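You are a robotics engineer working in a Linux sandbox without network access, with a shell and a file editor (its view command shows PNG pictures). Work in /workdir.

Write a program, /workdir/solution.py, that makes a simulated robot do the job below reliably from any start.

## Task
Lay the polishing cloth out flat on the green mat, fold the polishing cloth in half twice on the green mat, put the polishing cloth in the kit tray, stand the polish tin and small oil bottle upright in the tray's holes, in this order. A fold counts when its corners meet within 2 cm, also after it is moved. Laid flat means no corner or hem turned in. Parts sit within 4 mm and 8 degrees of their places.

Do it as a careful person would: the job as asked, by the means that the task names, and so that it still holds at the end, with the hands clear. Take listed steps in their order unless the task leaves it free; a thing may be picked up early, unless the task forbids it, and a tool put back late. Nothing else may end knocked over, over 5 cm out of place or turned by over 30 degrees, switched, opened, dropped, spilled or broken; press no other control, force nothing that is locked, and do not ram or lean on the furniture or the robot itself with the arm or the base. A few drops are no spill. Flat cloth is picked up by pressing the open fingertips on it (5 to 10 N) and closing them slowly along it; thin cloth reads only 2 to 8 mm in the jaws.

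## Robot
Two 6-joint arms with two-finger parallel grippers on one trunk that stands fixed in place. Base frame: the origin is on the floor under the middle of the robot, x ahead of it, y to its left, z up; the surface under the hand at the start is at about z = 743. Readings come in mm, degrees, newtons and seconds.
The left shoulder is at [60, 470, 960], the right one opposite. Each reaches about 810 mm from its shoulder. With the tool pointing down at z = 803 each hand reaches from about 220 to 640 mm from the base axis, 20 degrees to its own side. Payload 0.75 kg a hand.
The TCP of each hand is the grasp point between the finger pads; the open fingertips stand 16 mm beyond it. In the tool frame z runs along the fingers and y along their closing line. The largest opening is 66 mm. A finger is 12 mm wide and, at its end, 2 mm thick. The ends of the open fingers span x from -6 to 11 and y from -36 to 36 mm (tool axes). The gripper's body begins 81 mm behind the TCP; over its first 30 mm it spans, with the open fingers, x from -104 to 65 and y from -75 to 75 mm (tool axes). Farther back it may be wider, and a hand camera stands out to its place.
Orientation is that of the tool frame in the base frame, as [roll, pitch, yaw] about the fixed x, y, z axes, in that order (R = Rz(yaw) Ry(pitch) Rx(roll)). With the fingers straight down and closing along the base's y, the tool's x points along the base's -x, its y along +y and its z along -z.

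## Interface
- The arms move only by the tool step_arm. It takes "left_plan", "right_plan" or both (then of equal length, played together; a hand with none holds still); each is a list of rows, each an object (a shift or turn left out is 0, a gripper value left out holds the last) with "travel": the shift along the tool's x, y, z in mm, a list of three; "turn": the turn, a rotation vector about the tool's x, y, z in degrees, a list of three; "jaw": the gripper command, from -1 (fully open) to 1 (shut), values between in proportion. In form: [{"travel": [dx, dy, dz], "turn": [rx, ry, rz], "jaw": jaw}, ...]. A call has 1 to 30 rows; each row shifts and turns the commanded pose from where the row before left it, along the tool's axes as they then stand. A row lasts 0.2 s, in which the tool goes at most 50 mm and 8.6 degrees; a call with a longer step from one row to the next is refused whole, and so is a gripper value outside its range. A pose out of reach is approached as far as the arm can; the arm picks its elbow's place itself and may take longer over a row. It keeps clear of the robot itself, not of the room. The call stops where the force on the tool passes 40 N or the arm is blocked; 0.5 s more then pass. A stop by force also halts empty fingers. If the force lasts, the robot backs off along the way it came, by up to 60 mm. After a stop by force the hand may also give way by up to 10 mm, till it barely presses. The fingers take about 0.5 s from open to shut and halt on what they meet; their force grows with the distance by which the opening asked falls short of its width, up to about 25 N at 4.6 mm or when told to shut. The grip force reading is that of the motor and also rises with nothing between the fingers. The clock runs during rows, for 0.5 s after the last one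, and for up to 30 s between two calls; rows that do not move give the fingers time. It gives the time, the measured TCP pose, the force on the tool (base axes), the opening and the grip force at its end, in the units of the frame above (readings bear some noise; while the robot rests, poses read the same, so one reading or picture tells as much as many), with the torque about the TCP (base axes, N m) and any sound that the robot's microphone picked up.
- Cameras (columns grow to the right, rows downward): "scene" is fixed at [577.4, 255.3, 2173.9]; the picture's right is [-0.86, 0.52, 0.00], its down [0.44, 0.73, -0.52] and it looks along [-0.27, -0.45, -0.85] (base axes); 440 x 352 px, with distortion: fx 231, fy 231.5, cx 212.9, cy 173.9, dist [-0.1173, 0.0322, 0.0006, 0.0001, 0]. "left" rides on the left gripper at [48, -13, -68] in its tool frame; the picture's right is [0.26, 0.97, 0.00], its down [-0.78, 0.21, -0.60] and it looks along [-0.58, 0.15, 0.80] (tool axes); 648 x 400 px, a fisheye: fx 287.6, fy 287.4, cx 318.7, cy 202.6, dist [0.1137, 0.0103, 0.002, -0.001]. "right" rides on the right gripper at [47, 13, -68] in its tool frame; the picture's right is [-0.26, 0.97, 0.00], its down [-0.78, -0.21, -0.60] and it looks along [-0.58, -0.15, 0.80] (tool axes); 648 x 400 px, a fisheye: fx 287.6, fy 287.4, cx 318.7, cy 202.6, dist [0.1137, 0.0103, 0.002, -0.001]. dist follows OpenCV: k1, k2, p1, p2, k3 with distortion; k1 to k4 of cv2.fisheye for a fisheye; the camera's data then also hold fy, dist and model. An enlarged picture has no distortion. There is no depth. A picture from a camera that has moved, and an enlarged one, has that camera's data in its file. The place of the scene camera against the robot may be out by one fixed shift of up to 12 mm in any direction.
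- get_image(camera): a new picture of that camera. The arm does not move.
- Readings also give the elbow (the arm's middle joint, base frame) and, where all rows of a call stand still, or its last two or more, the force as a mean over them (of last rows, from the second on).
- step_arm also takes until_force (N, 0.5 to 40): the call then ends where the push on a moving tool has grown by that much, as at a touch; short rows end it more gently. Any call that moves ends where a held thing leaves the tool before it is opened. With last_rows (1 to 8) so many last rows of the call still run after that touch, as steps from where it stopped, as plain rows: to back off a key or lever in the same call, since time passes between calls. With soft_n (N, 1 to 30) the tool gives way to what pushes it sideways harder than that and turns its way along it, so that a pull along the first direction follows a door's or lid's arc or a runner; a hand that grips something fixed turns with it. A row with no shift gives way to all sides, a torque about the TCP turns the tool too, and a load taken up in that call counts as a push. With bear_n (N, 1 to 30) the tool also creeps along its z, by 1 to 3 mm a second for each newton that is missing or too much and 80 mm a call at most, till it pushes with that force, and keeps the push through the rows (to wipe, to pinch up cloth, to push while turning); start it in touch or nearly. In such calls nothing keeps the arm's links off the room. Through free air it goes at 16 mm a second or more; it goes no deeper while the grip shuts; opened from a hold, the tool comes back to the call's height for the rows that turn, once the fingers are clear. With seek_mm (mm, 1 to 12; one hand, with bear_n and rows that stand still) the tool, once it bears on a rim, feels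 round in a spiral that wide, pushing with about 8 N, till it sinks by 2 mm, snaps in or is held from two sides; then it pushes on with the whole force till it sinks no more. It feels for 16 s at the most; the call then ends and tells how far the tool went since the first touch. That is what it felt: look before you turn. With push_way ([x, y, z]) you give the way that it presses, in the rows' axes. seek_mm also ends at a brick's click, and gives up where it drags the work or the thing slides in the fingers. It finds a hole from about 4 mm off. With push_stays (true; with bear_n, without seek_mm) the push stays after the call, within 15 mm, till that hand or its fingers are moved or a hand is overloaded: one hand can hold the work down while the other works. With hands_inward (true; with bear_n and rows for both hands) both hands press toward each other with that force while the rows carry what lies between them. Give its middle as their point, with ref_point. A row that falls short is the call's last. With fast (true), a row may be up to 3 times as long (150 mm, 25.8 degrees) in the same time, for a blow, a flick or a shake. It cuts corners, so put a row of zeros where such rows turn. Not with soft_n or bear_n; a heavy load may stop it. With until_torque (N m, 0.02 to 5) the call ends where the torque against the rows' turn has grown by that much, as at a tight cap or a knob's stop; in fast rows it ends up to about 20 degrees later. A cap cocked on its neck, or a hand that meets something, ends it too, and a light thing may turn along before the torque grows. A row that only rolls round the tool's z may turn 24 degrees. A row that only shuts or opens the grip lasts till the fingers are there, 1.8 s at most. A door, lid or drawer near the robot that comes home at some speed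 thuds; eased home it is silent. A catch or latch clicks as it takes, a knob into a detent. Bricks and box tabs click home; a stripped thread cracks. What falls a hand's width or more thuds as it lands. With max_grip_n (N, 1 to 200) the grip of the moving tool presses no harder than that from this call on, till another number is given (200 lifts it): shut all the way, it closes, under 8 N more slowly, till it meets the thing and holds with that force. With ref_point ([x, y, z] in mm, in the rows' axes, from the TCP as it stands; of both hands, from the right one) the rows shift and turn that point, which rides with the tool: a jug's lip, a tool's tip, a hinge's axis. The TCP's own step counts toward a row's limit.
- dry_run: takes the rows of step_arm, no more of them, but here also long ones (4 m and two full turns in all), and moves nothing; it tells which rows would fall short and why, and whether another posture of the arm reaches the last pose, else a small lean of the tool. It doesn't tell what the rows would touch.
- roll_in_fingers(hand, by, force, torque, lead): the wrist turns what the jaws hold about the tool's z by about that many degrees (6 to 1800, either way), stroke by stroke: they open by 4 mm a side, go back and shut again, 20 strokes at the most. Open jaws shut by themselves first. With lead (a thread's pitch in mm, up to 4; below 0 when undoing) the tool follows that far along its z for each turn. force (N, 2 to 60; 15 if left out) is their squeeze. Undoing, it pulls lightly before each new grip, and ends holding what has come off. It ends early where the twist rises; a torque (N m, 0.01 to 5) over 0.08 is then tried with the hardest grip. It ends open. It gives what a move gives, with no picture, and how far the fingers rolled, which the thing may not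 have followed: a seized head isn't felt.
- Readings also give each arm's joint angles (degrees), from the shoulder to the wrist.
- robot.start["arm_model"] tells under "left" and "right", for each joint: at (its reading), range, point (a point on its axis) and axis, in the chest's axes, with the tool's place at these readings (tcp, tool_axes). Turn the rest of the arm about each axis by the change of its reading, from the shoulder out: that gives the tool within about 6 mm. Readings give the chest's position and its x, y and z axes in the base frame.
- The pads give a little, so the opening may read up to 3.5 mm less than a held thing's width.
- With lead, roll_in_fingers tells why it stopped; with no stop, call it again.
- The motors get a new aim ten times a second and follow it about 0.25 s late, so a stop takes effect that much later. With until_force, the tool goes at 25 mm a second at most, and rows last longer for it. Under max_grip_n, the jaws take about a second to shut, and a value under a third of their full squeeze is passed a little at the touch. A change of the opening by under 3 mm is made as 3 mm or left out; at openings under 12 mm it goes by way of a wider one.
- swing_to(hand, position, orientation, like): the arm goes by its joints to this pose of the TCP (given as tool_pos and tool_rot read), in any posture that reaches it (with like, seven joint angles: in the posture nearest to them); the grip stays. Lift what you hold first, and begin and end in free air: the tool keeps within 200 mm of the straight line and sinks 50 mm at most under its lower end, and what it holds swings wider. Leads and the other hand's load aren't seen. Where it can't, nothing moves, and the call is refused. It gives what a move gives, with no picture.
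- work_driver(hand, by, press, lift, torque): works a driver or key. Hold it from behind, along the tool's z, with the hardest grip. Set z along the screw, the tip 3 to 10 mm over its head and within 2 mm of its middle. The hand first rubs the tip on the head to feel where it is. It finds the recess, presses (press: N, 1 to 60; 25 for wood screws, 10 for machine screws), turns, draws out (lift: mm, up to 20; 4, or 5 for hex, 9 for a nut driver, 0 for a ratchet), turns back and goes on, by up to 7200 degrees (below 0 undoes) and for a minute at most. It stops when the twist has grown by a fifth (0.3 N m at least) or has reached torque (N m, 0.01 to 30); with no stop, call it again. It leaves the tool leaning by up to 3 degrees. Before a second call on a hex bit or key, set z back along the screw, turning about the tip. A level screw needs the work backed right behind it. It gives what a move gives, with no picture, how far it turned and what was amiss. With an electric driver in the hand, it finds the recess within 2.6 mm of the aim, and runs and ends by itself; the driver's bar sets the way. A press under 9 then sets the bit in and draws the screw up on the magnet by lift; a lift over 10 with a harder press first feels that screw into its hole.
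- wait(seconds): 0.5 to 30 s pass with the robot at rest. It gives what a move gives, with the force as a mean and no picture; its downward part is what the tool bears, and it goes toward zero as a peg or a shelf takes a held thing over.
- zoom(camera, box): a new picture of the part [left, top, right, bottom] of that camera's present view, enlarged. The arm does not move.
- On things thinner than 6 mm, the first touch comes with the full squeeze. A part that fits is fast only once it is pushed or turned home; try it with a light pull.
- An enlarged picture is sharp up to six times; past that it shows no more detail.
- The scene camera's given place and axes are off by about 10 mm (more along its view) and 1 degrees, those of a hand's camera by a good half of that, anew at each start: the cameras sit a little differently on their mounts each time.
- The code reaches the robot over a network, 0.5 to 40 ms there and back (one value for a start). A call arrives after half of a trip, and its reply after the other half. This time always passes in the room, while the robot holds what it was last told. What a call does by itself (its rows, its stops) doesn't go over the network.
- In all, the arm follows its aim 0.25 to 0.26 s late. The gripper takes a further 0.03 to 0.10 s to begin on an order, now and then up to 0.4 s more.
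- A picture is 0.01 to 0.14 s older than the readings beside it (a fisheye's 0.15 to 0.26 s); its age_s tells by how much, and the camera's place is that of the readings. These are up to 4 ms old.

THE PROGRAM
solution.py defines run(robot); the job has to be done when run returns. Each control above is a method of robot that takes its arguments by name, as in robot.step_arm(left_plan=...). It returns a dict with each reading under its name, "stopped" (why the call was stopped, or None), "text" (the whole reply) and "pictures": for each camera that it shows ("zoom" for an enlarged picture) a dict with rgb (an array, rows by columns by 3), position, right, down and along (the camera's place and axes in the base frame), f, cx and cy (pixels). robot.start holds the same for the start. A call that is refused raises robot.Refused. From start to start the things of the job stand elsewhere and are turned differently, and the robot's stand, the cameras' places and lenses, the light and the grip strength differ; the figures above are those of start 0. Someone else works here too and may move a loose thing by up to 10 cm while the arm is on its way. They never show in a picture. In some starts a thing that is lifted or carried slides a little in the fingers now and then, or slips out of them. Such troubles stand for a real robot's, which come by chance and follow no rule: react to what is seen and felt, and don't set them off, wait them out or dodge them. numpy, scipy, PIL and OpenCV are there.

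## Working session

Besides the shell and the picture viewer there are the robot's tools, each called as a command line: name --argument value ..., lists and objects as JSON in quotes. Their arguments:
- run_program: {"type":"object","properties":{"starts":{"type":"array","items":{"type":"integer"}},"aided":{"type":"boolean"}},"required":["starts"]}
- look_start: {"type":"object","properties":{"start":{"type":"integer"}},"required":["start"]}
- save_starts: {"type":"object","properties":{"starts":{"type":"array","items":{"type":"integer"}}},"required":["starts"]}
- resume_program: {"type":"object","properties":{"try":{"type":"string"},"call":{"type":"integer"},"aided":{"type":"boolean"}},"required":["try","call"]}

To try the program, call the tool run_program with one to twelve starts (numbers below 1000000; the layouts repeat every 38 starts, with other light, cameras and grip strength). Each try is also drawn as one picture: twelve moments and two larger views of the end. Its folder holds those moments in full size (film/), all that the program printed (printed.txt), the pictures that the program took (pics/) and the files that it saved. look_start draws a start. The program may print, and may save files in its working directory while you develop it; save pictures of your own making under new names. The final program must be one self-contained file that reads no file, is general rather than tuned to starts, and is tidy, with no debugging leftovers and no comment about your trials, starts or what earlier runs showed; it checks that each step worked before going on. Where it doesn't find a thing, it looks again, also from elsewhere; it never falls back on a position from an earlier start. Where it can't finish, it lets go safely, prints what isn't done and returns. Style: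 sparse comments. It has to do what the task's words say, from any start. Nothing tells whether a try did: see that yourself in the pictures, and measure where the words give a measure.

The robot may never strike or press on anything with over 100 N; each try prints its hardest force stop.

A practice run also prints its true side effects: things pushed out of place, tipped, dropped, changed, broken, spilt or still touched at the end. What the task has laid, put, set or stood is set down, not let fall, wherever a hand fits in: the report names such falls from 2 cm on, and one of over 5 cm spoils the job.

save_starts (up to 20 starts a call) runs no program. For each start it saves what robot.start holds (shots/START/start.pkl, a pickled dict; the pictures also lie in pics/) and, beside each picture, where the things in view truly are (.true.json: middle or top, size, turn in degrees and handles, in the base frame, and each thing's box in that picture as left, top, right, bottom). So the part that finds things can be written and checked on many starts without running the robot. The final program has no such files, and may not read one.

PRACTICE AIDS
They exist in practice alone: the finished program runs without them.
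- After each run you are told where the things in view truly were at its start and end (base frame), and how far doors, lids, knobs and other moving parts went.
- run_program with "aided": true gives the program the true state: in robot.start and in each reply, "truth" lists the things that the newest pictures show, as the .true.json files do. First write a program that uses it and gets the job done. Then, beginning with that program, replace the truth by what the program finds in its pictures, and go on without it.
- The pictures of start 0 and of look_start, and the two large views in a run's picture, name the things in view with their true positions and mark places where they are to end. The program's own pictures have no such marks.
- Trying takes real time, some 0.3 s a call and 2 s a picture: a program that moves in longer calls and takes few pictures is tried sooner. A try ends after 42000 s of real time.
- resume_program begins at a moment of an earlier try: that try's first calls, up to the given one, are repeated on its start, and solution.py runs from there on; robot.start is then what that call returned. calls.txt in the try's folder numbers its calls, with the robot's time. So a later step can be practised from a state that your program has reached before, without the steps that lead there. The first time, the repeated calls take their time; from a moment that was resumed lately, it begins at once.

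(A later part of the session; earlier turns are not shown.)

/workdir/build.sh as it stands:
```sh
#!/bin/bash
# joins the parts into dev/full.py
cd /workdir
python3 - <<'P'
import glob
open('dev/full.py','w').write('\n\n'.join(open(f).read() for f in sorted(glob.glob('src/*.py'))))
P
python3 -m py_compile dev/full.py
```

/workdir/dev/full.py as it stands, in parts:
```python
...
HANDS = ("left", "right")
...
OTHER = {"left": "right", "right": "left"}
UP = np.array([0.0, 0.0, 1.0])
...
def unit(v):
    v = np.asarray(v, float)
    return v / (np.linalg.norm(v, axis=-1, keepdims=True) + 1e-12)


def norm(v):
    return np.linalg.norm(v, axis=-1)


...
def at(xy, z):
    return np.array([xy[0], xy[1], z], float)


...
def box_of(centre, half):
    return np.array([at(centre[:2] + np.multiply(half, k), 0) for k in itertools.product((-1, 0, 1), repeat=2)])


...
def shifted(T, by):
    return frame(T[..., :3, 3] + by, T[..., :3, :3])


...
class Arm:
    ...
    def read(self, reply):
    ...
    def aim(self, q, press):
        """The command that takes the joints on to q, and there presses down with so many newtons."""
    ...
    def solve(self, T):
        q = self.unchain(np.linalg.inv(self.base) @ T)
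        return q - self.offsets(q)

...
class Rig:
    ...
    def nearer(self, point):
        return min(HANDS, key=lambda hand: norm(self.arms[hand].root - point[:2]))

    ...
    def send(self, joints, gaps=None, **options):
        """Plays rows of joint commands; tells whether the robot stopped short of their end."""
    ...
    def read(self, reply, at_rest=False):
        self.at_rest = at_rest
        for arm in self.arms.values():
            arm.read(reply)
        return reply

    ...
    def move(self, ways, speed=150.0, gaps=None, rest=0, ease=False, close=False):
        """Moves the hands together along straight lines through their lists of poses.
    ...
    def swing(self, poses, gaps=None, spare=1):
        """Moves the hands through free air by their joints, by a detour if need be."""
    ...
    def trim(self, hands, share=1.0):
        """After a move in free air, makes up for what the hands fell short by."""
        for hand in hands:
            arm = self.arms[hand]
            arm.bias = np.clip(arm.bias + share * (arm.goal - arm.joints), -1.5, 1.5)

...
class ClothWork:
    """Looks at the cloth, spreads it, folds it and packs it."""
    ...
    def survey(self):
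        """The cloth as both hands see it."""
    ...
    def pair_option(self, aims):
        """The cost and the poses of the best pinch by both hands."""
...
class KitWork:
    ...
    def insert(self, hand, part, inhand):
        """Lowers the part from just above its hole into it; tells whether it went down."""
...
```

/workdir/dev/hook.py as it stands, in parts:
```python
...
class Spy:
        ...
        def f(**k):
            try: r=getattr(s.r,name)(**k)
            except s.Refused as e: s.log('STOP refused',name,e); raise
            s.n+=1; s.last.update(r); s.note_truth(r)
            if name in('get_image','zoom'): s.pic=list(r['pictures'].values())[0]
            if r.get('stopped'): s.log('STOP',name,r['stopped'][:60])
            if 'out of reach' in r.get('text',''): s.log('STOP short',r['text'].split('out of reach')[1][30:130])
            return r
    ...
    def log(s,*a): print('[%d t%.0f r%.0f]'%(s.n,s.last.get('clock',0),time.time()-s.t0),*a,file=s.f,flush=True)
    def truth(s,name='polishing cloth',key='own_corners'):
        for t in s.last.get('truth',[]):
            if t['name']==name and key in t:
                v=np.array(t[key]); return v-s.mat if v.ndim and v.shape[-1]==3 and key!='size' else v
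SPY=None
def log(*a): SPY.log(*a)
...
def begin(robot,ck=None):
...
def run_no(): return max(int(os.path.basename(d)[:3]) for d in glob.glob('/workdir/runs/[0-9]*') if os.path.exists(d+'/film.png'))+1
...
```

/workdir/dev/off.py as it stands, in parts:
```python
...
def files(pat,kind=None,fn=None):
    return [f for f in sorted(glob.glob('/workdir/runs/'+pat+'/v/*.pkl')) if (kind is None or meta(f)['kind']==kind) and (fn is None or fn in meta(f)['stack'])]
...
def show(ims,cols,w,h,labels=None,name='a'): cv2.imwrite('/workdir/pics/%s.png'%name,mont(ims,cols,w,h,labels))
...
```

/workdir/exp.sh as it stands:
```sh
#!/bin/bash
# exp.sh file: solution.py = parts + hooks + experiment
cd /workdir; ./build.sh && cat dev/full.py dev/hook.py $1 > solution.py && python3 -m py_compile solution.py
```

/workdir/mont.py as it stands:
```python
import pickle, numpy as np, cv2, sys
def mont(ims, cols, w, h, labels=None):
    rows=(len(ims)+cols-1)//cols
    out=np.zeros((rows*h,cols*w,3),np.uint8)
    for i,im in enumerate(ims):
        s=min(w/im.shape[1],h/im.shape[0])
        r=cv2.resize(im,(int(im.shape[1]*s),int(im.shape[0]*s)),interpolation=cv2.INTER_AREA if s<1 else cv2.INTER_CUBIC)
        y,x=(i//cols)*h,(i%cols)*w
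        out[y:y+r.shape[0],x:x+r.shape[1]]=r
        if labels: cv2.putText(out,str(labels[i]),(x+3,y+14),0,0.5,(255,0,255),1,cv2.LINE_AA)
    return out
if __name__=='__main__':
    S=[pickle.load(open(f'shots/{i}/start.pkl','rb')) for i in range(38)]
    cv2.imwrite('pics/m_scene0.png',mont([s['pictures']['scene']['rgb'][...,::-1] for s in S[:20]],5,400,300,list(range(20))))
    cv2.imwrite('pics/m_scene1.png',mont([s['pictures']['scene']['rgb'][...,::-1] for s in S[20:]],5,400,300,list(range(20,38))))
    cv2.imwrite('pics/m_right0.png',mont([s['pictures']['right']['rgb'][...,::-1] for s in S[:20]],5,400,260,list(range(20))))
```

```bash
cd /workdir; cat > dev/fy.py <<'E'
def shape(tag):
    SPY.get_image(camera='scene'); C=SPY.truth()
    print(tag,norm(C-np.roll(C,-1,0)).round().astype(int),'d%d/%d'%(norm(C[0]-C[2]),norm(C[1]-C[3])),'z',C[:,2].astype(int),'c',C.mean(0)[:2].round(),SPY.truth(key='top_z')); return C
def fingers(W,aims):
    _,poses=W.pair_option({h:(p,d,0) for h,(p,d) in aims.items()}); rig=W.rig; up=lambda z:{h:shifted(T,z*UP) for h,T in poses.items()}
    rig.swing(up(65),dict.fromkeys(poses,0)); rig.move(up(18),70,rest=1,close=True); rig.trim(poses); rig.move(up(1),30,close=True); return up(1)
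def stroke(W,poses,moves,press,n=12):
    rig=W.rig; S=np.r_[0,0,np.linspace(0,1,n),1,1]
    rig.send({h:[W.arms[h].aim(W.arms[h].solve(shifted(T,at(k*moves[h],0))),press[h]) for k in S] for h,T in poses.items()})
    log('stroke',[((a.pose-a.target)[:3,3],a.force) for a in W.arms.values()])
    rig.move({h:shifted(a.pose,65*UP) for h,a in W.arms.items()},70,close=True)
E
cat > dev/e29.py <<'E'
@guarded
def run(robot):
    k=run_no()-69
    rig=begin(robot,['068_start10/ck_59.pkl','068_start11/ck_86.pkl'][k]); W=ClothWork(rig); C=shape('start')
    rig.read(SPY.wait(seconds=30)); rig.read(SPY.wait(seconds=30)); C=shape('waited')[:,:2]
    if k==0:
        for by in (10,20):
            c=C.mean(0); ks={rig.nearer(C[i]):i for i in(1,3)}; D={h:unit(c-C[i]) for h,i in ks.items()}
            P=fingers(W,{h:(C[i]+40*D[h],D[h]) for h,i in ks.items()}); stroke(W,P,{h:-by*D[h] for h in HANDS},dict.fromkeys(HANDS,4),6); C=shape('stretch')[:,:2]
    for i in [(3,),(0,2,3)][k]:
        c=C.mean(0); h=rig.nearer(C[i]); d=unit(c-C[i])
        P=fingers(W,{h:(C[i]+65*d,d),OTHER[h]:(c+60*d,d)}); stroke(W,P,{h:-90*d,OTHER[h]:0*d},{h:1,OTHER[h]:9},16); C=shape('iron%d'%i)[:,:2]
    W.extent=box_of(C.mean(0),[180,180]); W.survey()
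E
cat dev/fy.py dev/e29.py > /tmp/e.py; ./exp.sh /tmp/e.py
```

```text
(no output)
```

resume_program --try "068_start10" --call 59 --aided true

```text
start 10: the program ran to its end; ended at 185 s after 28 calls; force stops 0; side effects: none; picture: runs/069_start10/film.png
truly, at the start (base frame, mm): polishing cloth middle [373.0, -40.0, 757.0], its own corners [[345.0, 59.0, 753.0], [378.0, -47.0, 744.0], [452.0, -190.0, 747.0], [308.0, 12.0, 744.0]], 27% lying open; green mat top [393.0, -19.0, 743.0], turned -90.0 degrees; kit tray top [314.0, -404.0, 745.0], turned -90.0 degrees; polish tin middle [247.0, 307.0, 754.0], turned 86.0 degrees; small oil bottle middle [528.0, 299.0, 777.0], turned 171.0 degrees; kit tray middle [353.0, -404.0, 755.0], turned -90.0 degrees
truly, at the end (base frame, mm): polishing cloth middle [442.0, 42.0, 744.0], its own corners [[594.0, 205.0, 746.0], [611.0, -114.0, 744.0], [290.0, -119.0, 744.0], [280.0, 191.0, 744.0]], 95% lying open; green mat top [393.0, -19.0, 743.0], turned -90.0 degrees; kit tray top [314.0, -404.0, 745.0], turned -90.0 degrees; polish tin middle [247.0, 307.0, 754.0], turned 86.0 degrees; small oil bottle middle [528.0, 299.0, 777.0], turned 171.0 degrees
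start [320 321 312 318] d463/434 z [3 2 1 5] c [48. 54.] 754.0
waited [320 321 312 318] d463/434 z [3 2 1 5] c [48. 54.] 754.0
stretch [324 326 314 317] d462/442 z [3 2 1 4] c [48. 58.] 754.0
stretch [321 321 305 311] d442/445 z [3 1 1 2] c [51. 59.] 752.0
iron3 [319 321 310 314] d444/450 z [3 1 1 1] c [51. 60.] 751.0
```

resume_program --try "068_start11" --call 86 --aided true

```text
start 11: the program ran to its end; ended at 245 s after 32 calls; force stops 0; side effects: none; picture: runs/070_start11/film.png
truly, at the start (base frame, mm): polishing cloth middle [401.0, -46.0, 757.0], its own corners [[327.0, 48.0, 744.0], [412.0, -49.0, 744.0], [512.0, -138.0, 744.0], [331.0, -57.0, 744.0]], 27% lying open; green mat top [393.0, 31.0, 743.0], turned -90.0 degrees; kit tray top [314.0, -354.0, 745.0], turned -90.0 degrees; polish tin middle [355.0, 324.0, 754.0], turned 81.0 degrees; small oil bottle middle [434.0, 327.0, 777.0], turned 94.0 degrees; kit tray middle [353.0, -354.0, 755.0], turned -90.0 degrees
truly, at the end (base frame, mm): polishing cloth middle [442.0, 27.0, 745.0], its own corners [[283.0, 194.0, 754.0], [286.0, -121.0, 747.0], [601.0, -132.0, 762.0], [591.0, 173.0, 760.0]], 97% lying open; green mat top [393.0, 31.0, 743.0], turned -90.0 degrees; kit tray top [314.0, -354.0, 745.0], turned -90.0 degrees; polish tin middle [355.0, 324.0, 754.0], turned 81.0 degrees; small oil bottle middle [434.0, 327.0, 777.0], turned 94.0 degrees; kit tray middle [353.0, -354.0, 755.0], turned -90.0 degrees
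start [308 318 306 302] d449/422 z [16  4 18 17] c [30. -9.] 761.0
waited [308 318 306 302] d449/422 z [16  4 18 17] c [30. -9.] 761.0
iron0 [302 318 307 299] d455/409 z [ 9  3 18 17] c [24. -2.] 761.0
iron2 [311 303 289 308] d457/396 z [10  3 17 17] c [ 37. -12.] 761.0
iron3 [315 316 305 309] d455/423 z [11  4 19 17] c [47. -2.] 762.0
```

```bash
cd /workdir/dev; cat > /tmp/a.py <<'E'
import sys; sys.path.insert(0,'/workdir/dev')
from off import *
F=files('068_start11','zoom')[2:6]+files('070*','zoom')
show([cv2.imread(f[:-4]+'.png')[::-1,::-1] for f in F],2,720,444,[f[14:] for f in F])
E
python3 /tmp/a.py; grep -h "patch\|pinch" ../runs/068_start11/log.txt | head -5 | cut -c1-230
```

```text
[34 t38 r48] patch u12.53 [151. 296. 151. 296.] b [63. 10. 28. 74.] r54 s74 a0.28 [77. 19. 59. 84.] [[-66, 17, 1], [19, -80, 1], [119, -169, 1], [-62, -88, 1]] 0.27
[44 t55 r106] pinch (True, [2.2, 1.9], [('l', [-61, -108, 1], -63, 6), ('r', [129, -175, 1], 61, 1)], 'W12')
[62 t90 r240] patch u2.13 [323. 323. 327. 317.] b [23.  5.  2. 16.] r20 s7 a0.97 [ 81. 100.  98.  90.] [[208, 141, 1], [196, -177, 2], [-113, -130, 3], [-107, 124, 1]] 0.96
[74 t105 r285] pinch (True, [2.2, 2.2], [('l', [201, 107, 3], -86, 29), ('r', [193, -148, 2], 76, 17)], 'W22')
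[86 t129 r369] patch u0.99 [324. 328. 322. 318.] b [11.  5.  9.  1.] r8 s9 a0.98 [100.  97. 100.  97.] [[-119, 156, 16], [-129, -152, 4], [188, -173, 18], [182, 133, 17]] 0.97
```

View /workdir/pics/a.png

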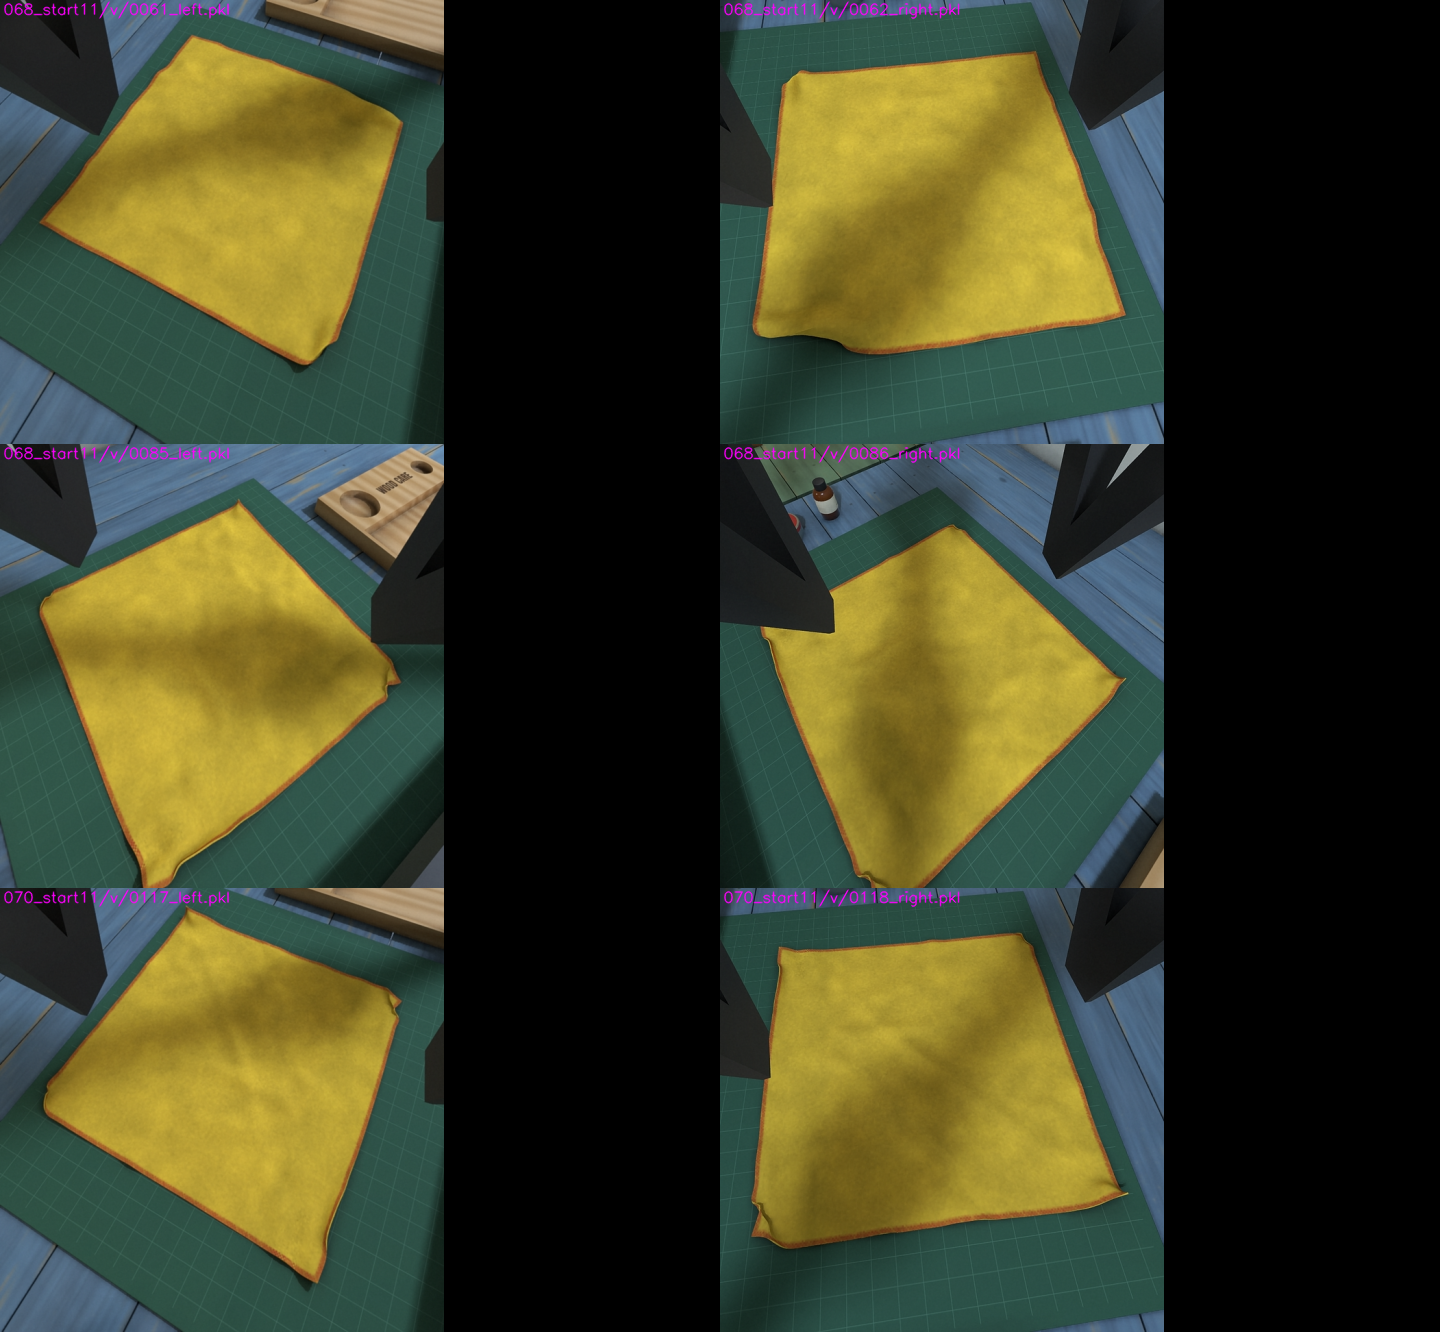

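```bash
cd /workdir; grep -h "stroke\|STOP" runs/069*/log.txt runs/070*/log.txt | sed 's/array//g' | cut -c1-200; cat > dev/t63.py <<'E'
# pinch distance to each true corner against the corner's later defect
import sys,glob,re,os,ast,numpy as np
n=np.linalg.norm
for d in sorted(sum([glob.glob('/workdir/runs/'+p) for p in sys.argv[1].split(',')],[])):
    o=[]
    for l in open(d+'/log.txt'):
        if 'CHECKPOINT flat' in l: break
        m=re.search(r'\] patch u([\d.]+) (\[.*?\]) b (\[.*?\]).*(\[\[.*\]\])',l)
        if m:
            C=np.array(ast.literal_eval(m[4]),float)
            if float(m[1])<2.2:
                s=n(C-np.roll(C,-1,0),axis=1); o.append('<%s>'%' '.join('%d'%(325-max(s[k],s[k-1]))+('^%d'%C[k,2] if C[k,2]>6 else '') for k in range(4)))
        if '] pinch' in l:
            r=eval(l.split('pinch ',1)[1]); t=[]
            for h,p,*_ in r[2]:
                D=n(C[:,:2]-p[:2],axis=1); t.append('c%d:%d/%.1f'%(D.argmin(),D.min(),r[1]['lr'.index(h)]))
            o.append(','.join(t))
    print(os.path.basename(d).replace('start',''),*o)
E
python3 dev/t63.py '068*,053*,040*,038*'
```

```text
[67 t157 r40] stroke [(([ 1.3,  0.7, -1.7]), ([ 5.2, -4.9, -1.1])), (([-3.7,  7.5,  0.7]), ([-11.8,  -5.7,   6.8]))]
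[73 t165 r55] stroke [(([ 1.6,  0.8, -1.5]), ([ 5. , -5.5, -1.5])), (([-9.2, 13.3,  0.9]), ([-12.6,  -5.5,   6.7]))]
[79 t176 r74] stroke [(([-1. ,  0. , -1.4]), ([ 4.2, -4.8, -4.1])), (([-0.1,  0.8,  0.2]), ([-5.9, -6.7, 16.6]))]
[94 t204 r45] stroke [(([-2.1,  0.7, -1.4]), ([ 4. , -3.6, -4.2])), (([ 1. , -0.9,  0. ]), ([-4.9, -5.6, 15.3]))]
[100 t215 r69] stroke [(([-0. ,  1.3, -0.4]), ([-3.4,  3.8, 15.7])), (([20.8, 11. , 89.5]), ([-4.9, -2.2,  3.3]))]
[106 t231 r91] stroke [(([20.3, -8.8, 79.3]), ([ 1.5, -1.6, -0.5])), (([ 0.6, -0.7, -0.6]), ([-0.5, -0.9, 15.4]))]
038_10 c3:13/1.6,c2:16/1.6 <4 3 3 4>
038_11 c3:23/2.2,c2:17/1.9 <4 3 3 4^8>
038_20 c3:12/1.6,c2:24/1.6 <4 2 2 4>
038_25 c3:15/1.9,c1:84/1.1 c0:27/1.9,c3:23/1.9 c1:17/2.2,c2:18/1.9 <6 10^13 7 6^7>
038_28 c3:16/1.6,c2:91/1.6 c0:11/1.6,c3:17/1.2 <4 3 3 6> c0:44/1.6,c3:32/1.6 <1^7 1 2 7>
038_7 c3:15/1.9,c2:14/1.9 c3:34/3.4 c1:17/1.5,c3:101/1.5 c1:100/1.1,c0:9/1.5 c0:97/1.5,c3:40/1.5 c3:42/1.9,c2:15/2.3
040_0 c3:17/1.8,c1:85/4.6 c0:22/1.5,c3:18/1.5 c1:30/2.2,c2:34/1.5 <12 9^15 8 8^7>
040_10 c3:14/1.5,c2:30/1.9 <-2 3 3 -2>
040_11 c3:20/1.6,c2:11/1.9 c0:33/1.9,c1:31/1.6 <6 2 2^20 17^9>
040_20 c3:12/2.0,c2:22/1.2 <6 5 5 6>
040_21 c3:15/1.7,c1:72/1.8 c0:23/1.8,c3:28/1.8 c0:19/1.8,c3:10/1.7 <0 0 -3 -3^7> c0:28/1.7,c3:29/1.7 <0 0 -2 -2>
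040_26 c2:31/1.6,c3:42/2.0 <4 4 5 16^22> c2:27/1.6,c3:39/1.6 <2 2 4 9^17>
040_28 c3:17/2.4,c2:80/1.2 c0:29/1.6,c3:22/1.6 <0 0 5 9>
040_3 c3:10/1.8,c2:9/1.5 <5 2 2 7>
053_0 c3:17/1.1,c1:85/4.6 c0:8/2.0,c3:25/1.5 <15 15 -1 -1^11> c3:28/1.8,c2:27/1.5 <2^11 2 3 3^13>
053_11 c3:20/1.6,c2:11/1.9 c3:13/1.6,c2:12/1.6 <0 5 11 0> c3:19/1.6,c2:5/1.6 <0 5 6 0> c3:22/1.6,c2:5/1.9 <0 0 0 0>
053_2 c3:14/1.7 c2:15/33.0,c1:35/1.4 c2:27/1.8,c1:43/2.0 c3:17/1.5,c2:15/2.0 c3:67/2.0,c2:32/1.8 c2:34/2.0,c1:21/2.0
053_20 c3:13/1.6,c2:23/1.6 <-3 2 2 -3>
053_25 c0:8/1.9,c1:77/1.9 c2:88/1.9,c2:82/1.1 c2:32/1.9,c1:15/1.9 c2:64/1.9 c2:24/1.9,c3:33/2.2 <7^11 8^11 12 7> c1:20/1.5,c0:34/1.9
053_26 c2:30/1.6,c3:40/1.9 <4 4 6 13^19> c2:28/1.1,c3:45/1.6 <1 1 6 4^9> c2:26/1.5,c3:22/1.6 <1 1 2 1^9>
053_28 c3:17/1.6,c2:81/1.2 c3:44/1.6,c2:33/2.4 <5 5 7^15 5>
053_3 c3:9/1.5,c2:9/1.8 <5 1 1 7>
068_0 c3:15/1.1,c1:85/3.5 c0:33/2.2,c3:19/1.8 c1:23/1.5,c2:33/1.8 <0 0 11 11^8>
068_1 c3:16/1.9,c2:113/1.6 c0:19/1.4,c3:22/1.9 c1:30/1.9,c2:34/1.9 <8 8^18 15^7 18^16> c1:23/1.8,c2:16/1.8 <0 0^9 4 16^16> c1:23/1.4,c2:27/1.6 <0 0^8 4 17^16> c1:99/1.8,c2:23/1.6 c2:24/1.8,c3:18/1.9
068_10 c3:17/1.6,c2:16/1.6 <4 3 3 7>
068_11 c3:20/2.2,c2:11/1.9 <6 6 12 9> c0:34/2.2,c1:29/2.2 <16^16 6 6^18 18^17>
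068_18 c0:16/1.8,c2:98/1.8 c0:62/2.6,c2:30/1.8 c0:10/1.3 c0:48/1.8,c1:49/1.6 c0:35/1.8,c1:51/1.6 c3:21/1.8,c0:35/1.6 <2 1 1 18> c3:41/1.6,c0:35/1.6
068_2 c3:15/2.0 c3:70/2.1,c1:13/1.8 c2:136/2.0,c1:30/2.2 c1:51/2.0,c0:12/1.1 c2:27/2.0,c3:17/1.5 <13 9^22 7 7^7>
068_20 c3:13/1.6,c2:22/1.2 <5 7 7^10 5>
068_21 c3:15/1.9,c1:72/1.7 c0:12/1.9,c3:37/2.4 <0 0 3 11> c0:34/1.8,c3:15/2.0 <0 0 1 6>
068_25 c0:8/2.2,c1:77/1.9 c1:27/2.2,c2:41/1.9 <15^9 10^17 2 2> c1:36/1.9,c2:25/1.9 <15^10 11^19 0 0> c1:38/1.9,c2:29/1.9 <7^9 7^14 0 0>
068_26 c2:31/1.6,c3:42/1.9 <4 4 5 17^21> c2:26/1.6,c3:44/1.3 <2 2 5 6^11>
068_3 c3:10/2.2,c2:9/1.5 <5 4 4 6>
068_7 c3:26/1.5,c2:29/1.5 <-2 5 3 -2>
```

```bash
cd /workdir; ls; ls src dev | head -150; wc -l src/*; cat build.sh exp.sh
```

```text
__pycache__
build.sh
dev
exp.sh
mont.py
old
pics
runs
shots
solution.py
src
start0
summ.py
dev:
__pycache__
cal.pkl
cam0.py
col.py
dry.py
e1.py
e10.py
e11.py
e12.py
e13.py
e14.py
e15.py
e16.py
e17.py
e17a.py
e18.py
e19.py
e19a.py
e2.py
e20.py
e21.py
e22.py
e23.py
e24.py
e25.py
e26.py
e27.py
e28.py
e29.py
e3.py
e4.py
e5.py
e6.py
e7.py
e8.py
e9.py
ed.py
full.py
fx.py
fy.py
hook.py
k0.py
lg.sh
m.py
off.py
ov.py
sp.py
sp.sh
t1.py
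t10.py
t11.py
t12.py
t13.py
t14.py
t15.py
t16.py
t17.py
t18.py
t19.py
t2.py
t20.py
t21.py
t22.py
t23.py
t24.py
t25.py
t26.py
t27.py
t28.py
t29.py
t3.py
t30.py
t31.py
t32.py
t33.py
t34.py
t35.py
t36.py
t37.py
t38.py
t39.py
t4.py
t40.py
t41.py
t42.py
t43.py
t44.py
t45.py
t46.py
t47.py
t48.py
t49.py
t5.py
t50.py
t51.py
t52.py
t53.py
t54.py
t55.py
t56.py
t57.py
t58.py
t59.py
t6.py
t60.py
t61.py
t62.py
t63.py
t7.py
t8.py
t9.py
v0.py
z.py
zs.py

src:
a_geometry.py
b_arm.py
c_view.py
d_rig.py
e_clothsight.py
f_cloth.py
g_kitsight.py
h_kit.py
  151 src/a_geometry.py
  185 src/b_arm.py
  172 src/c_view.py
  351 src/d_rig.py
  172 src/e_clothsight.py
  337 src/f_cloth.py
  107 src/g_kitsight.py
  178 src/h_kit.py
 1653 total
#!/bin/bash
# joins the parts into dev/full.py
cd /workdir
python3 - <<'P'
import glob
open('dev/full.py','w').write('\n\n'.join(open(f).read() for f in sorted(glob.glob('src/*.py'))))
P
python3 -m py_compile dev/full.py
#!/bin/bash
# exp.sh file: solution.py = parts + hooks + experiment
cd /workdir; ./build.sh && cat dev/full.py dev/hook.py $1 > solution.py && python3 -m py_compile solution.py
```

```bash
cd /workdir; cat src/a_geometry.py src/b_arm.py
```

```text
"""Spread, fold and pack a polishing cloth, then stand the tin and the bottle in the tray.

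Places are given in the mat's frame: origin in the middle of its top, x away from the
robot, y to the robot's left, z up, in mm. Hand poses are those of the fingertips.
"""
import contextlib
import copy
import itertools

import cv2
import numpy as np
from scipy import ndimage
from scipy.interpolate import BPoly
from scipy.optimize import least_squares
from scipy.spatial import cKDTree
from scipy.spatial.transform import Rotation

HANDS = ("left", "right")
SIDE = {"left": 1, "right": -1}
OTHER = {"left": "right", "right": "left"}
UP = np.array([0.0, 0.0, 1.0])

TIP = 16.0
FULL_GAP = 66.0
MAT_HEIGHT = 743.0
MAT_HALF = np.array([228.0, 238.0])
GRID_PITCH = 20.0
GRID_ORIGIN = np.array([10.0, 0.0])
CLOTH = 326.0


class Failure(Exception):
    """A step that could not be done."""


# ---------------------------------------------------------------- geometry

def unit(v):
    v = np.asarray(v, float)
    return v / (np.linalg.norm(v, axis=-1, keepdims=True) + 1e-12)


def norm(v):
    return np.linalg.norm(v, axis=-1)


def perp(v):
    return np.stack([-v[..., 1], v[..., 0]], -1)


def heading(degrees):
    a = np.radians(degrees)
    return np.stack([np.cos(a), np.sin(a)], -1)


def bearing(v):
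    return np.degrees(np.arctan2(v[..., 1], v[..., 0]))


def wrap(degrees):
    return (degrees + 180.0) % 360.0 - 180.0


def at(xy, z):
    return np.array([xy[0], xy[1], z], float)


def ring_of(centre, radius, z=0.0):
    return np.c_[centre[:2] + radius * heading(np.arange(0, 360, 30)), np.full(12, z)]


def box_of(centre, half):
    return np.array([at(centre[:2] + np.multiply(half, k), 0) for k in itertools.product((-1, 0, 1), repeat=2)])


def hull_of(points, margin):
    """Twelve points round the given ones, so far outside them."""
    ways = heading(np.arange(15, 360, 30))
    return np.c_[points[np.argmax(points[:, :2] @ ways.T, 0), :2] + margin * ways, np.zeros(12)]


def turn_about(axis, degrees):
    """Rotation matrices about a coordinate axis, for any shape of angles."""
    a = np.radians(degrees)
    i, j = (axis + 1) % 3, (axis + 2) % 3
    R = np.zeros(np.shape(a) + (3, 3))
    R[..., axis, axis] = 1
    R[..., i, i] = R[..., j, j] = np.cos(a)
    R[..., j, i] = np.sin(a)
    R[..., i, j] = -np.sin(a)
    return R


def rot_y(degrees):
    return turn_about(1, degrees)


def rot_z(degrees):
    return turn_about(2, degrees)


def rot_vec(degrees):
    return Rotation.from_rotvec(degrees, degrees=True).as_matrix()


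def vec_rot(R):
    return Rotation.from_matrix(R).as_rotvec(degrees=True)


def frame(p, R=np.eye(3)):
    T = np.zeros(np.shape(R)[:-2] + (4, 4))
    T[..., :3, :3], T[..., :3, 3], T[..., 3, 3] = R, p, 1
    return T


def shifted(T, by):
    return frame(T[..., :3, 3] + by, T[..., :3, :3])


def apply(T, points):
    return np.asarray(points, float) @ T[:3, :3].T + T[:3, 3]


def between(A, B, t):
    R = A[:3, :3] @ rot_vec(t * vec_rot(A[:3, :3].T @ B[:3, :3]))
    return frame(A[:3, 3] + t * (B[:3, 3] - A[:3, 3]), R)


def along(way, marks):
    """Poses at fractional indices into a list of poses."""
    return np.array([between(way[int(m)], way[int(m) + 1], m % 1) for m in marks - 1e-9])


def leg_lengths(ways, step, turn):
    """How many steps of this size and turn each leg of the hands' ways takes."""
    return np.max([[max(norm(B[:3, 3] - A[:3, 3]) / step, norm(vec_rot(A[:3, :3].T @ B[:3, :3])) / turn, 1e-3)
                    for A, B in zip(way, way[1:])] for way in ways.values()], 0)


def hand_pose(p, yaw, tilt=0.0):
    """Fingertips at p, level with each other, pointing down and by tilt toward yaw."""
    return frame(p, rot_z(yaw) @ rot_y(180.0 - np.asarray(tilt, float)))


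def climb(score, start, scales, steps):
    """Searches ever finer grids for the values that score best; returns them and their score."""
    grid = np.array(list(itertools.product(*[np.arange(-2, 3) * s if s else [0] for s in scales])))
    for step in steps:
        scores = score(start + step * grid, step)
        start = start + step * grid[np.argmax(scores - 1e-4 * norm(grid))]
    return start, scores.max()
# ---------------------------------------------------------------- arms

class Arm:
    """Kinematics of one arm, as read and as calibrated against the mat."""

    # joint offsets, camera mount shift and turn, sag of shoulder and elbow
    PRIOR = np.array([1.2, 1, 1, 3, 2, 3, 6, 6, 10, 0.5, 0.5, 0.5, 0.3, 0.3])
    # balls (x, y, z from the fingertips, radius) that cover the hand; the first two are the fingers
    BALLS = np.array([[0, 16, -24, 22], [0, -16, -24, 22], [0, 25, -68, 34], [0, -25, -68, 34],
                      [0, 42, -116, 42], [0, -42, -116, 42], [0, 0, -166, 48], [0, 0, -216, 48],
                      [-76, 0, -108, 40], [40, 0, -98, 28]], float)
    RADII = np.r_[BALLS[:, 3], [55] * 4]
    # how far each joint stays off its command: degrees, degrees per burden, degrees per N m
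    FRICTION = np.array([0.3, 0.0, 0.25, 0.15, 0.13, 0.33])
    DRAG = np.array([0.0, 0.55, 0.27, 0.0, 0.0, 0.0])
    SAG = np.array([0.0, 0.95, 0.6, 0.0, 0.0, 0.0])
    SOFTNESS = np.array([0.3, 0.28, 0.24, 0.6, 0.24, 0.0])

    def __init__(self, hand, start):
        model = start["arm_model"][hand]
        points = np.array(model["point"])
        upper = points[3] - points[1]
        self.hand = hand
        self.spin = np.sign(model["axis"][0][2])
        self.shoulder = points[1] + np.round(start["chest position"])
        self.links = norm(upper), norm(points[5] - points[3]), norm(model["tcp"] - points[5]) + TIP
        self.crook = np.degrees(np.arccos(upper[2] / norm(upper))) - model["at"][1]
        self.stops = np.delete(model["range"], 2, 0).T
        self.low = np.maximum(self.stops[0] + 4, [-120, -30, 32, -100, 14, -168])
        self.high = np.minimum(self.stops[1] - 2, [120, 70, 165, 100, 124, 168])
        self.base = np.eye(4)
        self.errors = np.zeros(len(self.PRIOR))
        self.read(start)
        self.mount = np.linalg.inv(self.chain(self.joints)) @ camera_frame(start["pictures"][hand])
        self.command = self.joints - 0.7 * self.SAG * self.burden(self.joints)
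        self.goal = self.joints.copy()
        self.lead = np.zeros(6)
        self.bias = np.zeros(6)

    def read(self, reply):
        key = self.hand + "_"
        if key + "tool_pos" not in reply:
            return
        R = Rotation.from_euler("xyz", reply[key + "tool_rot"], degrees=True).as_matrix()
        self.joints = self.unchain(frame(reply[key + "tool_pos"] + TIP * R[:, 2], R))
        self.force = np.array(reply.get(key + "mean force", reply[key + "wrist_force"]))
        self.posture = list(reply[key + "joint angles"])
        self.gap = reply[key + "finger_gap"]

    def chain(self, q):
        """Fingertip pose in the base frame for joint angles q."""
        q = np.moveaxis(q, -1, 0)
        swivel = rot_z(self.spin * q[0])
        upper = swivel @ rot_y(q[1] + self.crook)
        fore = swivel @ rot_y(q[1] + q[2])
        tool = fore @ rot_z(self.spin * q[3]) @ rot_y(q[4]) @ rot_z(self.spin * q[5])
        tip = sum(R[..., 2] * length for R, length in zip((upper, fore, tool), self.links))
        return frame(self.shoulder + tip, tool)

    def tool(self, q):
        return self.chain(q) @ frame(-TIP * UP)

    def unchain(self, T):
        """Joint angles for fingertip poses in the base frame; out of reach the arm is straight."""
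        a, b, c = self.links
        wrist = T[..., :3, 3] - c * T[..., :3, 2] - self.shoulder
        bend = np.arccos(np.clip((norm(wrist) ** 2 - a * a - b * b) / (2 * a * b), -1, 1))
        lean = np.arctan2(norm(wrist[..., :2]), wrist[..., 2])
        lean = lean - np.arctan2(b * np.sin(bend), a + b * np.cos(bend))
        swivel, lean, bend = bearing(wrist), np.degrees(lean), np.degrees(bend)
        M = np.swapaxes(rot_z(swivel) @ rot_y(lean + bend), -1, -2) @ T[..., :3, :3]
        pitch = np.degrees(np.arccos(np.clip(M[..., 2, 2], -1, 1)))
        roll = np.degrees(np.arctan2(M[..., 2, 1], -M[..., 2, 0]))
        return np.stack([self.spin * swivel, lean - self.crook, bend + self.crook,
                         self.spin * bearing(M[..., 2]), pitch, self.spin * roll], -1)

    def burden(self, q):
        """How heavily the arm's weight bears on each joint."""
        load = np.zeros(q.shape)
        load[..., 2] = np.sin(np.radians(q[..., 1] + q[..., 2]))
        load[..., 1] = np.sin(np.radians(q[..., 1] + self.crook)) + 0.7 * load[..., 2]
        return load

    def offsets(self, q):
        return self.errors[:6] + np.r_[0, self.errors[12:], 0, 0, 0] * (self.burden(q) - [0, 1.4, 0.9, 0, 0, 0])

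    def aim(self, q, press):
        """The command that takes the joints on to q, and there presses down with so many newtons."""
        self.lead = self.lead + np.minimum(np.abs(q - self.goal) / 0.4, 1) * (np.sign(q - self.goal) - self.lead)
        self.goal = q
        burden = self.burden(q)
        levers = np.degrees(self.chain(q) - self.chain(q + np.eye(6)))[:, 2, 3] / 1000
        friction = self.lead * (self.FRICTION + self.DRAG * np.abs(burden))
        command = q + self.bias + friction - self.SAG * burden + self.SOFTNESS * levers * press
        return np.clip(command, self.stops[0] + 0.4, self.stops[1] - 0.4)

    def place(self, q):
        """True fingertip pose in the mat's frame for the readings q."""
        return self.base @ self.chain(q + self.offsets(q))

    def solve(self, T):
        q = self.unchain(np.linalg.inv(self.base) @ T)
        return q - self.offsets(q)

    def margin(self, T, roll=True):
        """Degrees by which poses keep off joint limits and singular postures."""
        q = self.solve(T)
        return np.minimum(q - self.low, self.high - q)[..., :5 + roll].min(-1)

    def within_limits(self, way):
        """The poses of a way that begins here, with each joint held back at its limit."""
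        q = np.degrees(np.unwrap(np.radians(np.vstack([self.goal, self.solve(way)])), axis=0))
        return self.place(np.clip(q[1:], self.low - 1, self.high + 1))

    def balls(self, q):
        """Centres of the balls that cover hand and forearm."""
        T = self.place(q)
        hand = self.BALLS[:, :3] @ np.swapaxes(T[..., :3, :3], -1, -2) + T[..., None, :3, 3]
        forearm = (rot_z(self.spin * q[..., 0]) @ rot_y(q[..., 1] + q[..., 2]))[..., None, :, 2]
        return np.concatenate([hand, hand[..., 7:8, :] - forearm * np.arange(60, 250, 60)[:, None]], -2)

    @property
    def home(self):
        p = at(self.root + [290, -SIDE[self.hand] * 90], 250)
        return hand_pose(p, self.outward(p))

    @property
    def eye(self):
        return self.mount @ frame(self.errors[6:9], rot_vec(self.errors[9:12]))

    @property
    def pose(self):
        return self.place(self.joints)

    @property
    def target(self):
        return self.place(self.goal)

    @property
    def root(self):
        return apply(self.base, self.shoulder)[:2]

    def outward(self, p):
        return bearing(np.asarray(p)[..., :2] - self.root)


class Calibration:
    """Fits the robot's stand, joint offsets and camera mounts to views of the mat."""

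    STAND = np.array([-450.0, -30.0, -MAT_HEIGHT, 0.0])
    STAND_PRIOR = np.array([300.0, 300.0, 1.0, 1.0])
    FLOOR = np.diag(np.square([0.6] * 3 + [0.15] * 3))

    def __init__(self, arms):
        self.arms = arms
        self.shots = {hand: [] for hand in HANDS}
        self.state = np.zeros(4 + 2 * len(Arm.PRIOR))
        self.assign(self.state)

    def assign(self, state):
        stand = self.STAND + self.STAND_PRIOR * state[:4]
        for hand, errors in zip(HANDS, state[4:].reshape(2, -1)):
            self.arms[hand].base = frame(stand[:3], rot_z(stand[3]))
            self.arms[hand].errors = Arm.PRIOR * errors

    def add(self, hand, camera, covariance):
        weight = np.linalg.cholesky(np.linalg.inv(covariance + self.FLOOR)).T
        self.shots[hand].append((self.arms[hand].joints, camera, weight))

    def fit(self):
        shots = {hand: [np.array(column) for column in zip(*rows)]
                 for hand, rows in self.shots.items() if rows}

        def residuals(state):
            self.assign(state)
            out = [state]
            for hand, (joints, cameras, weights) in shots.items():
                model = self.arms[hand].place(joints) @ self.arms[hand].eye
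                turn = vec_rot(model[:, :3, :3] @ np.swapaxes(cameras[:, :3, :3], 1, 2))
                miss = np.einsum("nij,nj->ni", weights, np.c_[(model - cameras)[:, :3, 3], turn])
                out.append((miss / (1 + (norm(miss)[:, None] / 6) ** 2) ** 0.25).ravel())
            return np.concatenate(out)

        self.state = least_squares(residuals, self.state, method="lm", ftol=1e-3).x
        self.assign(self.state)
```

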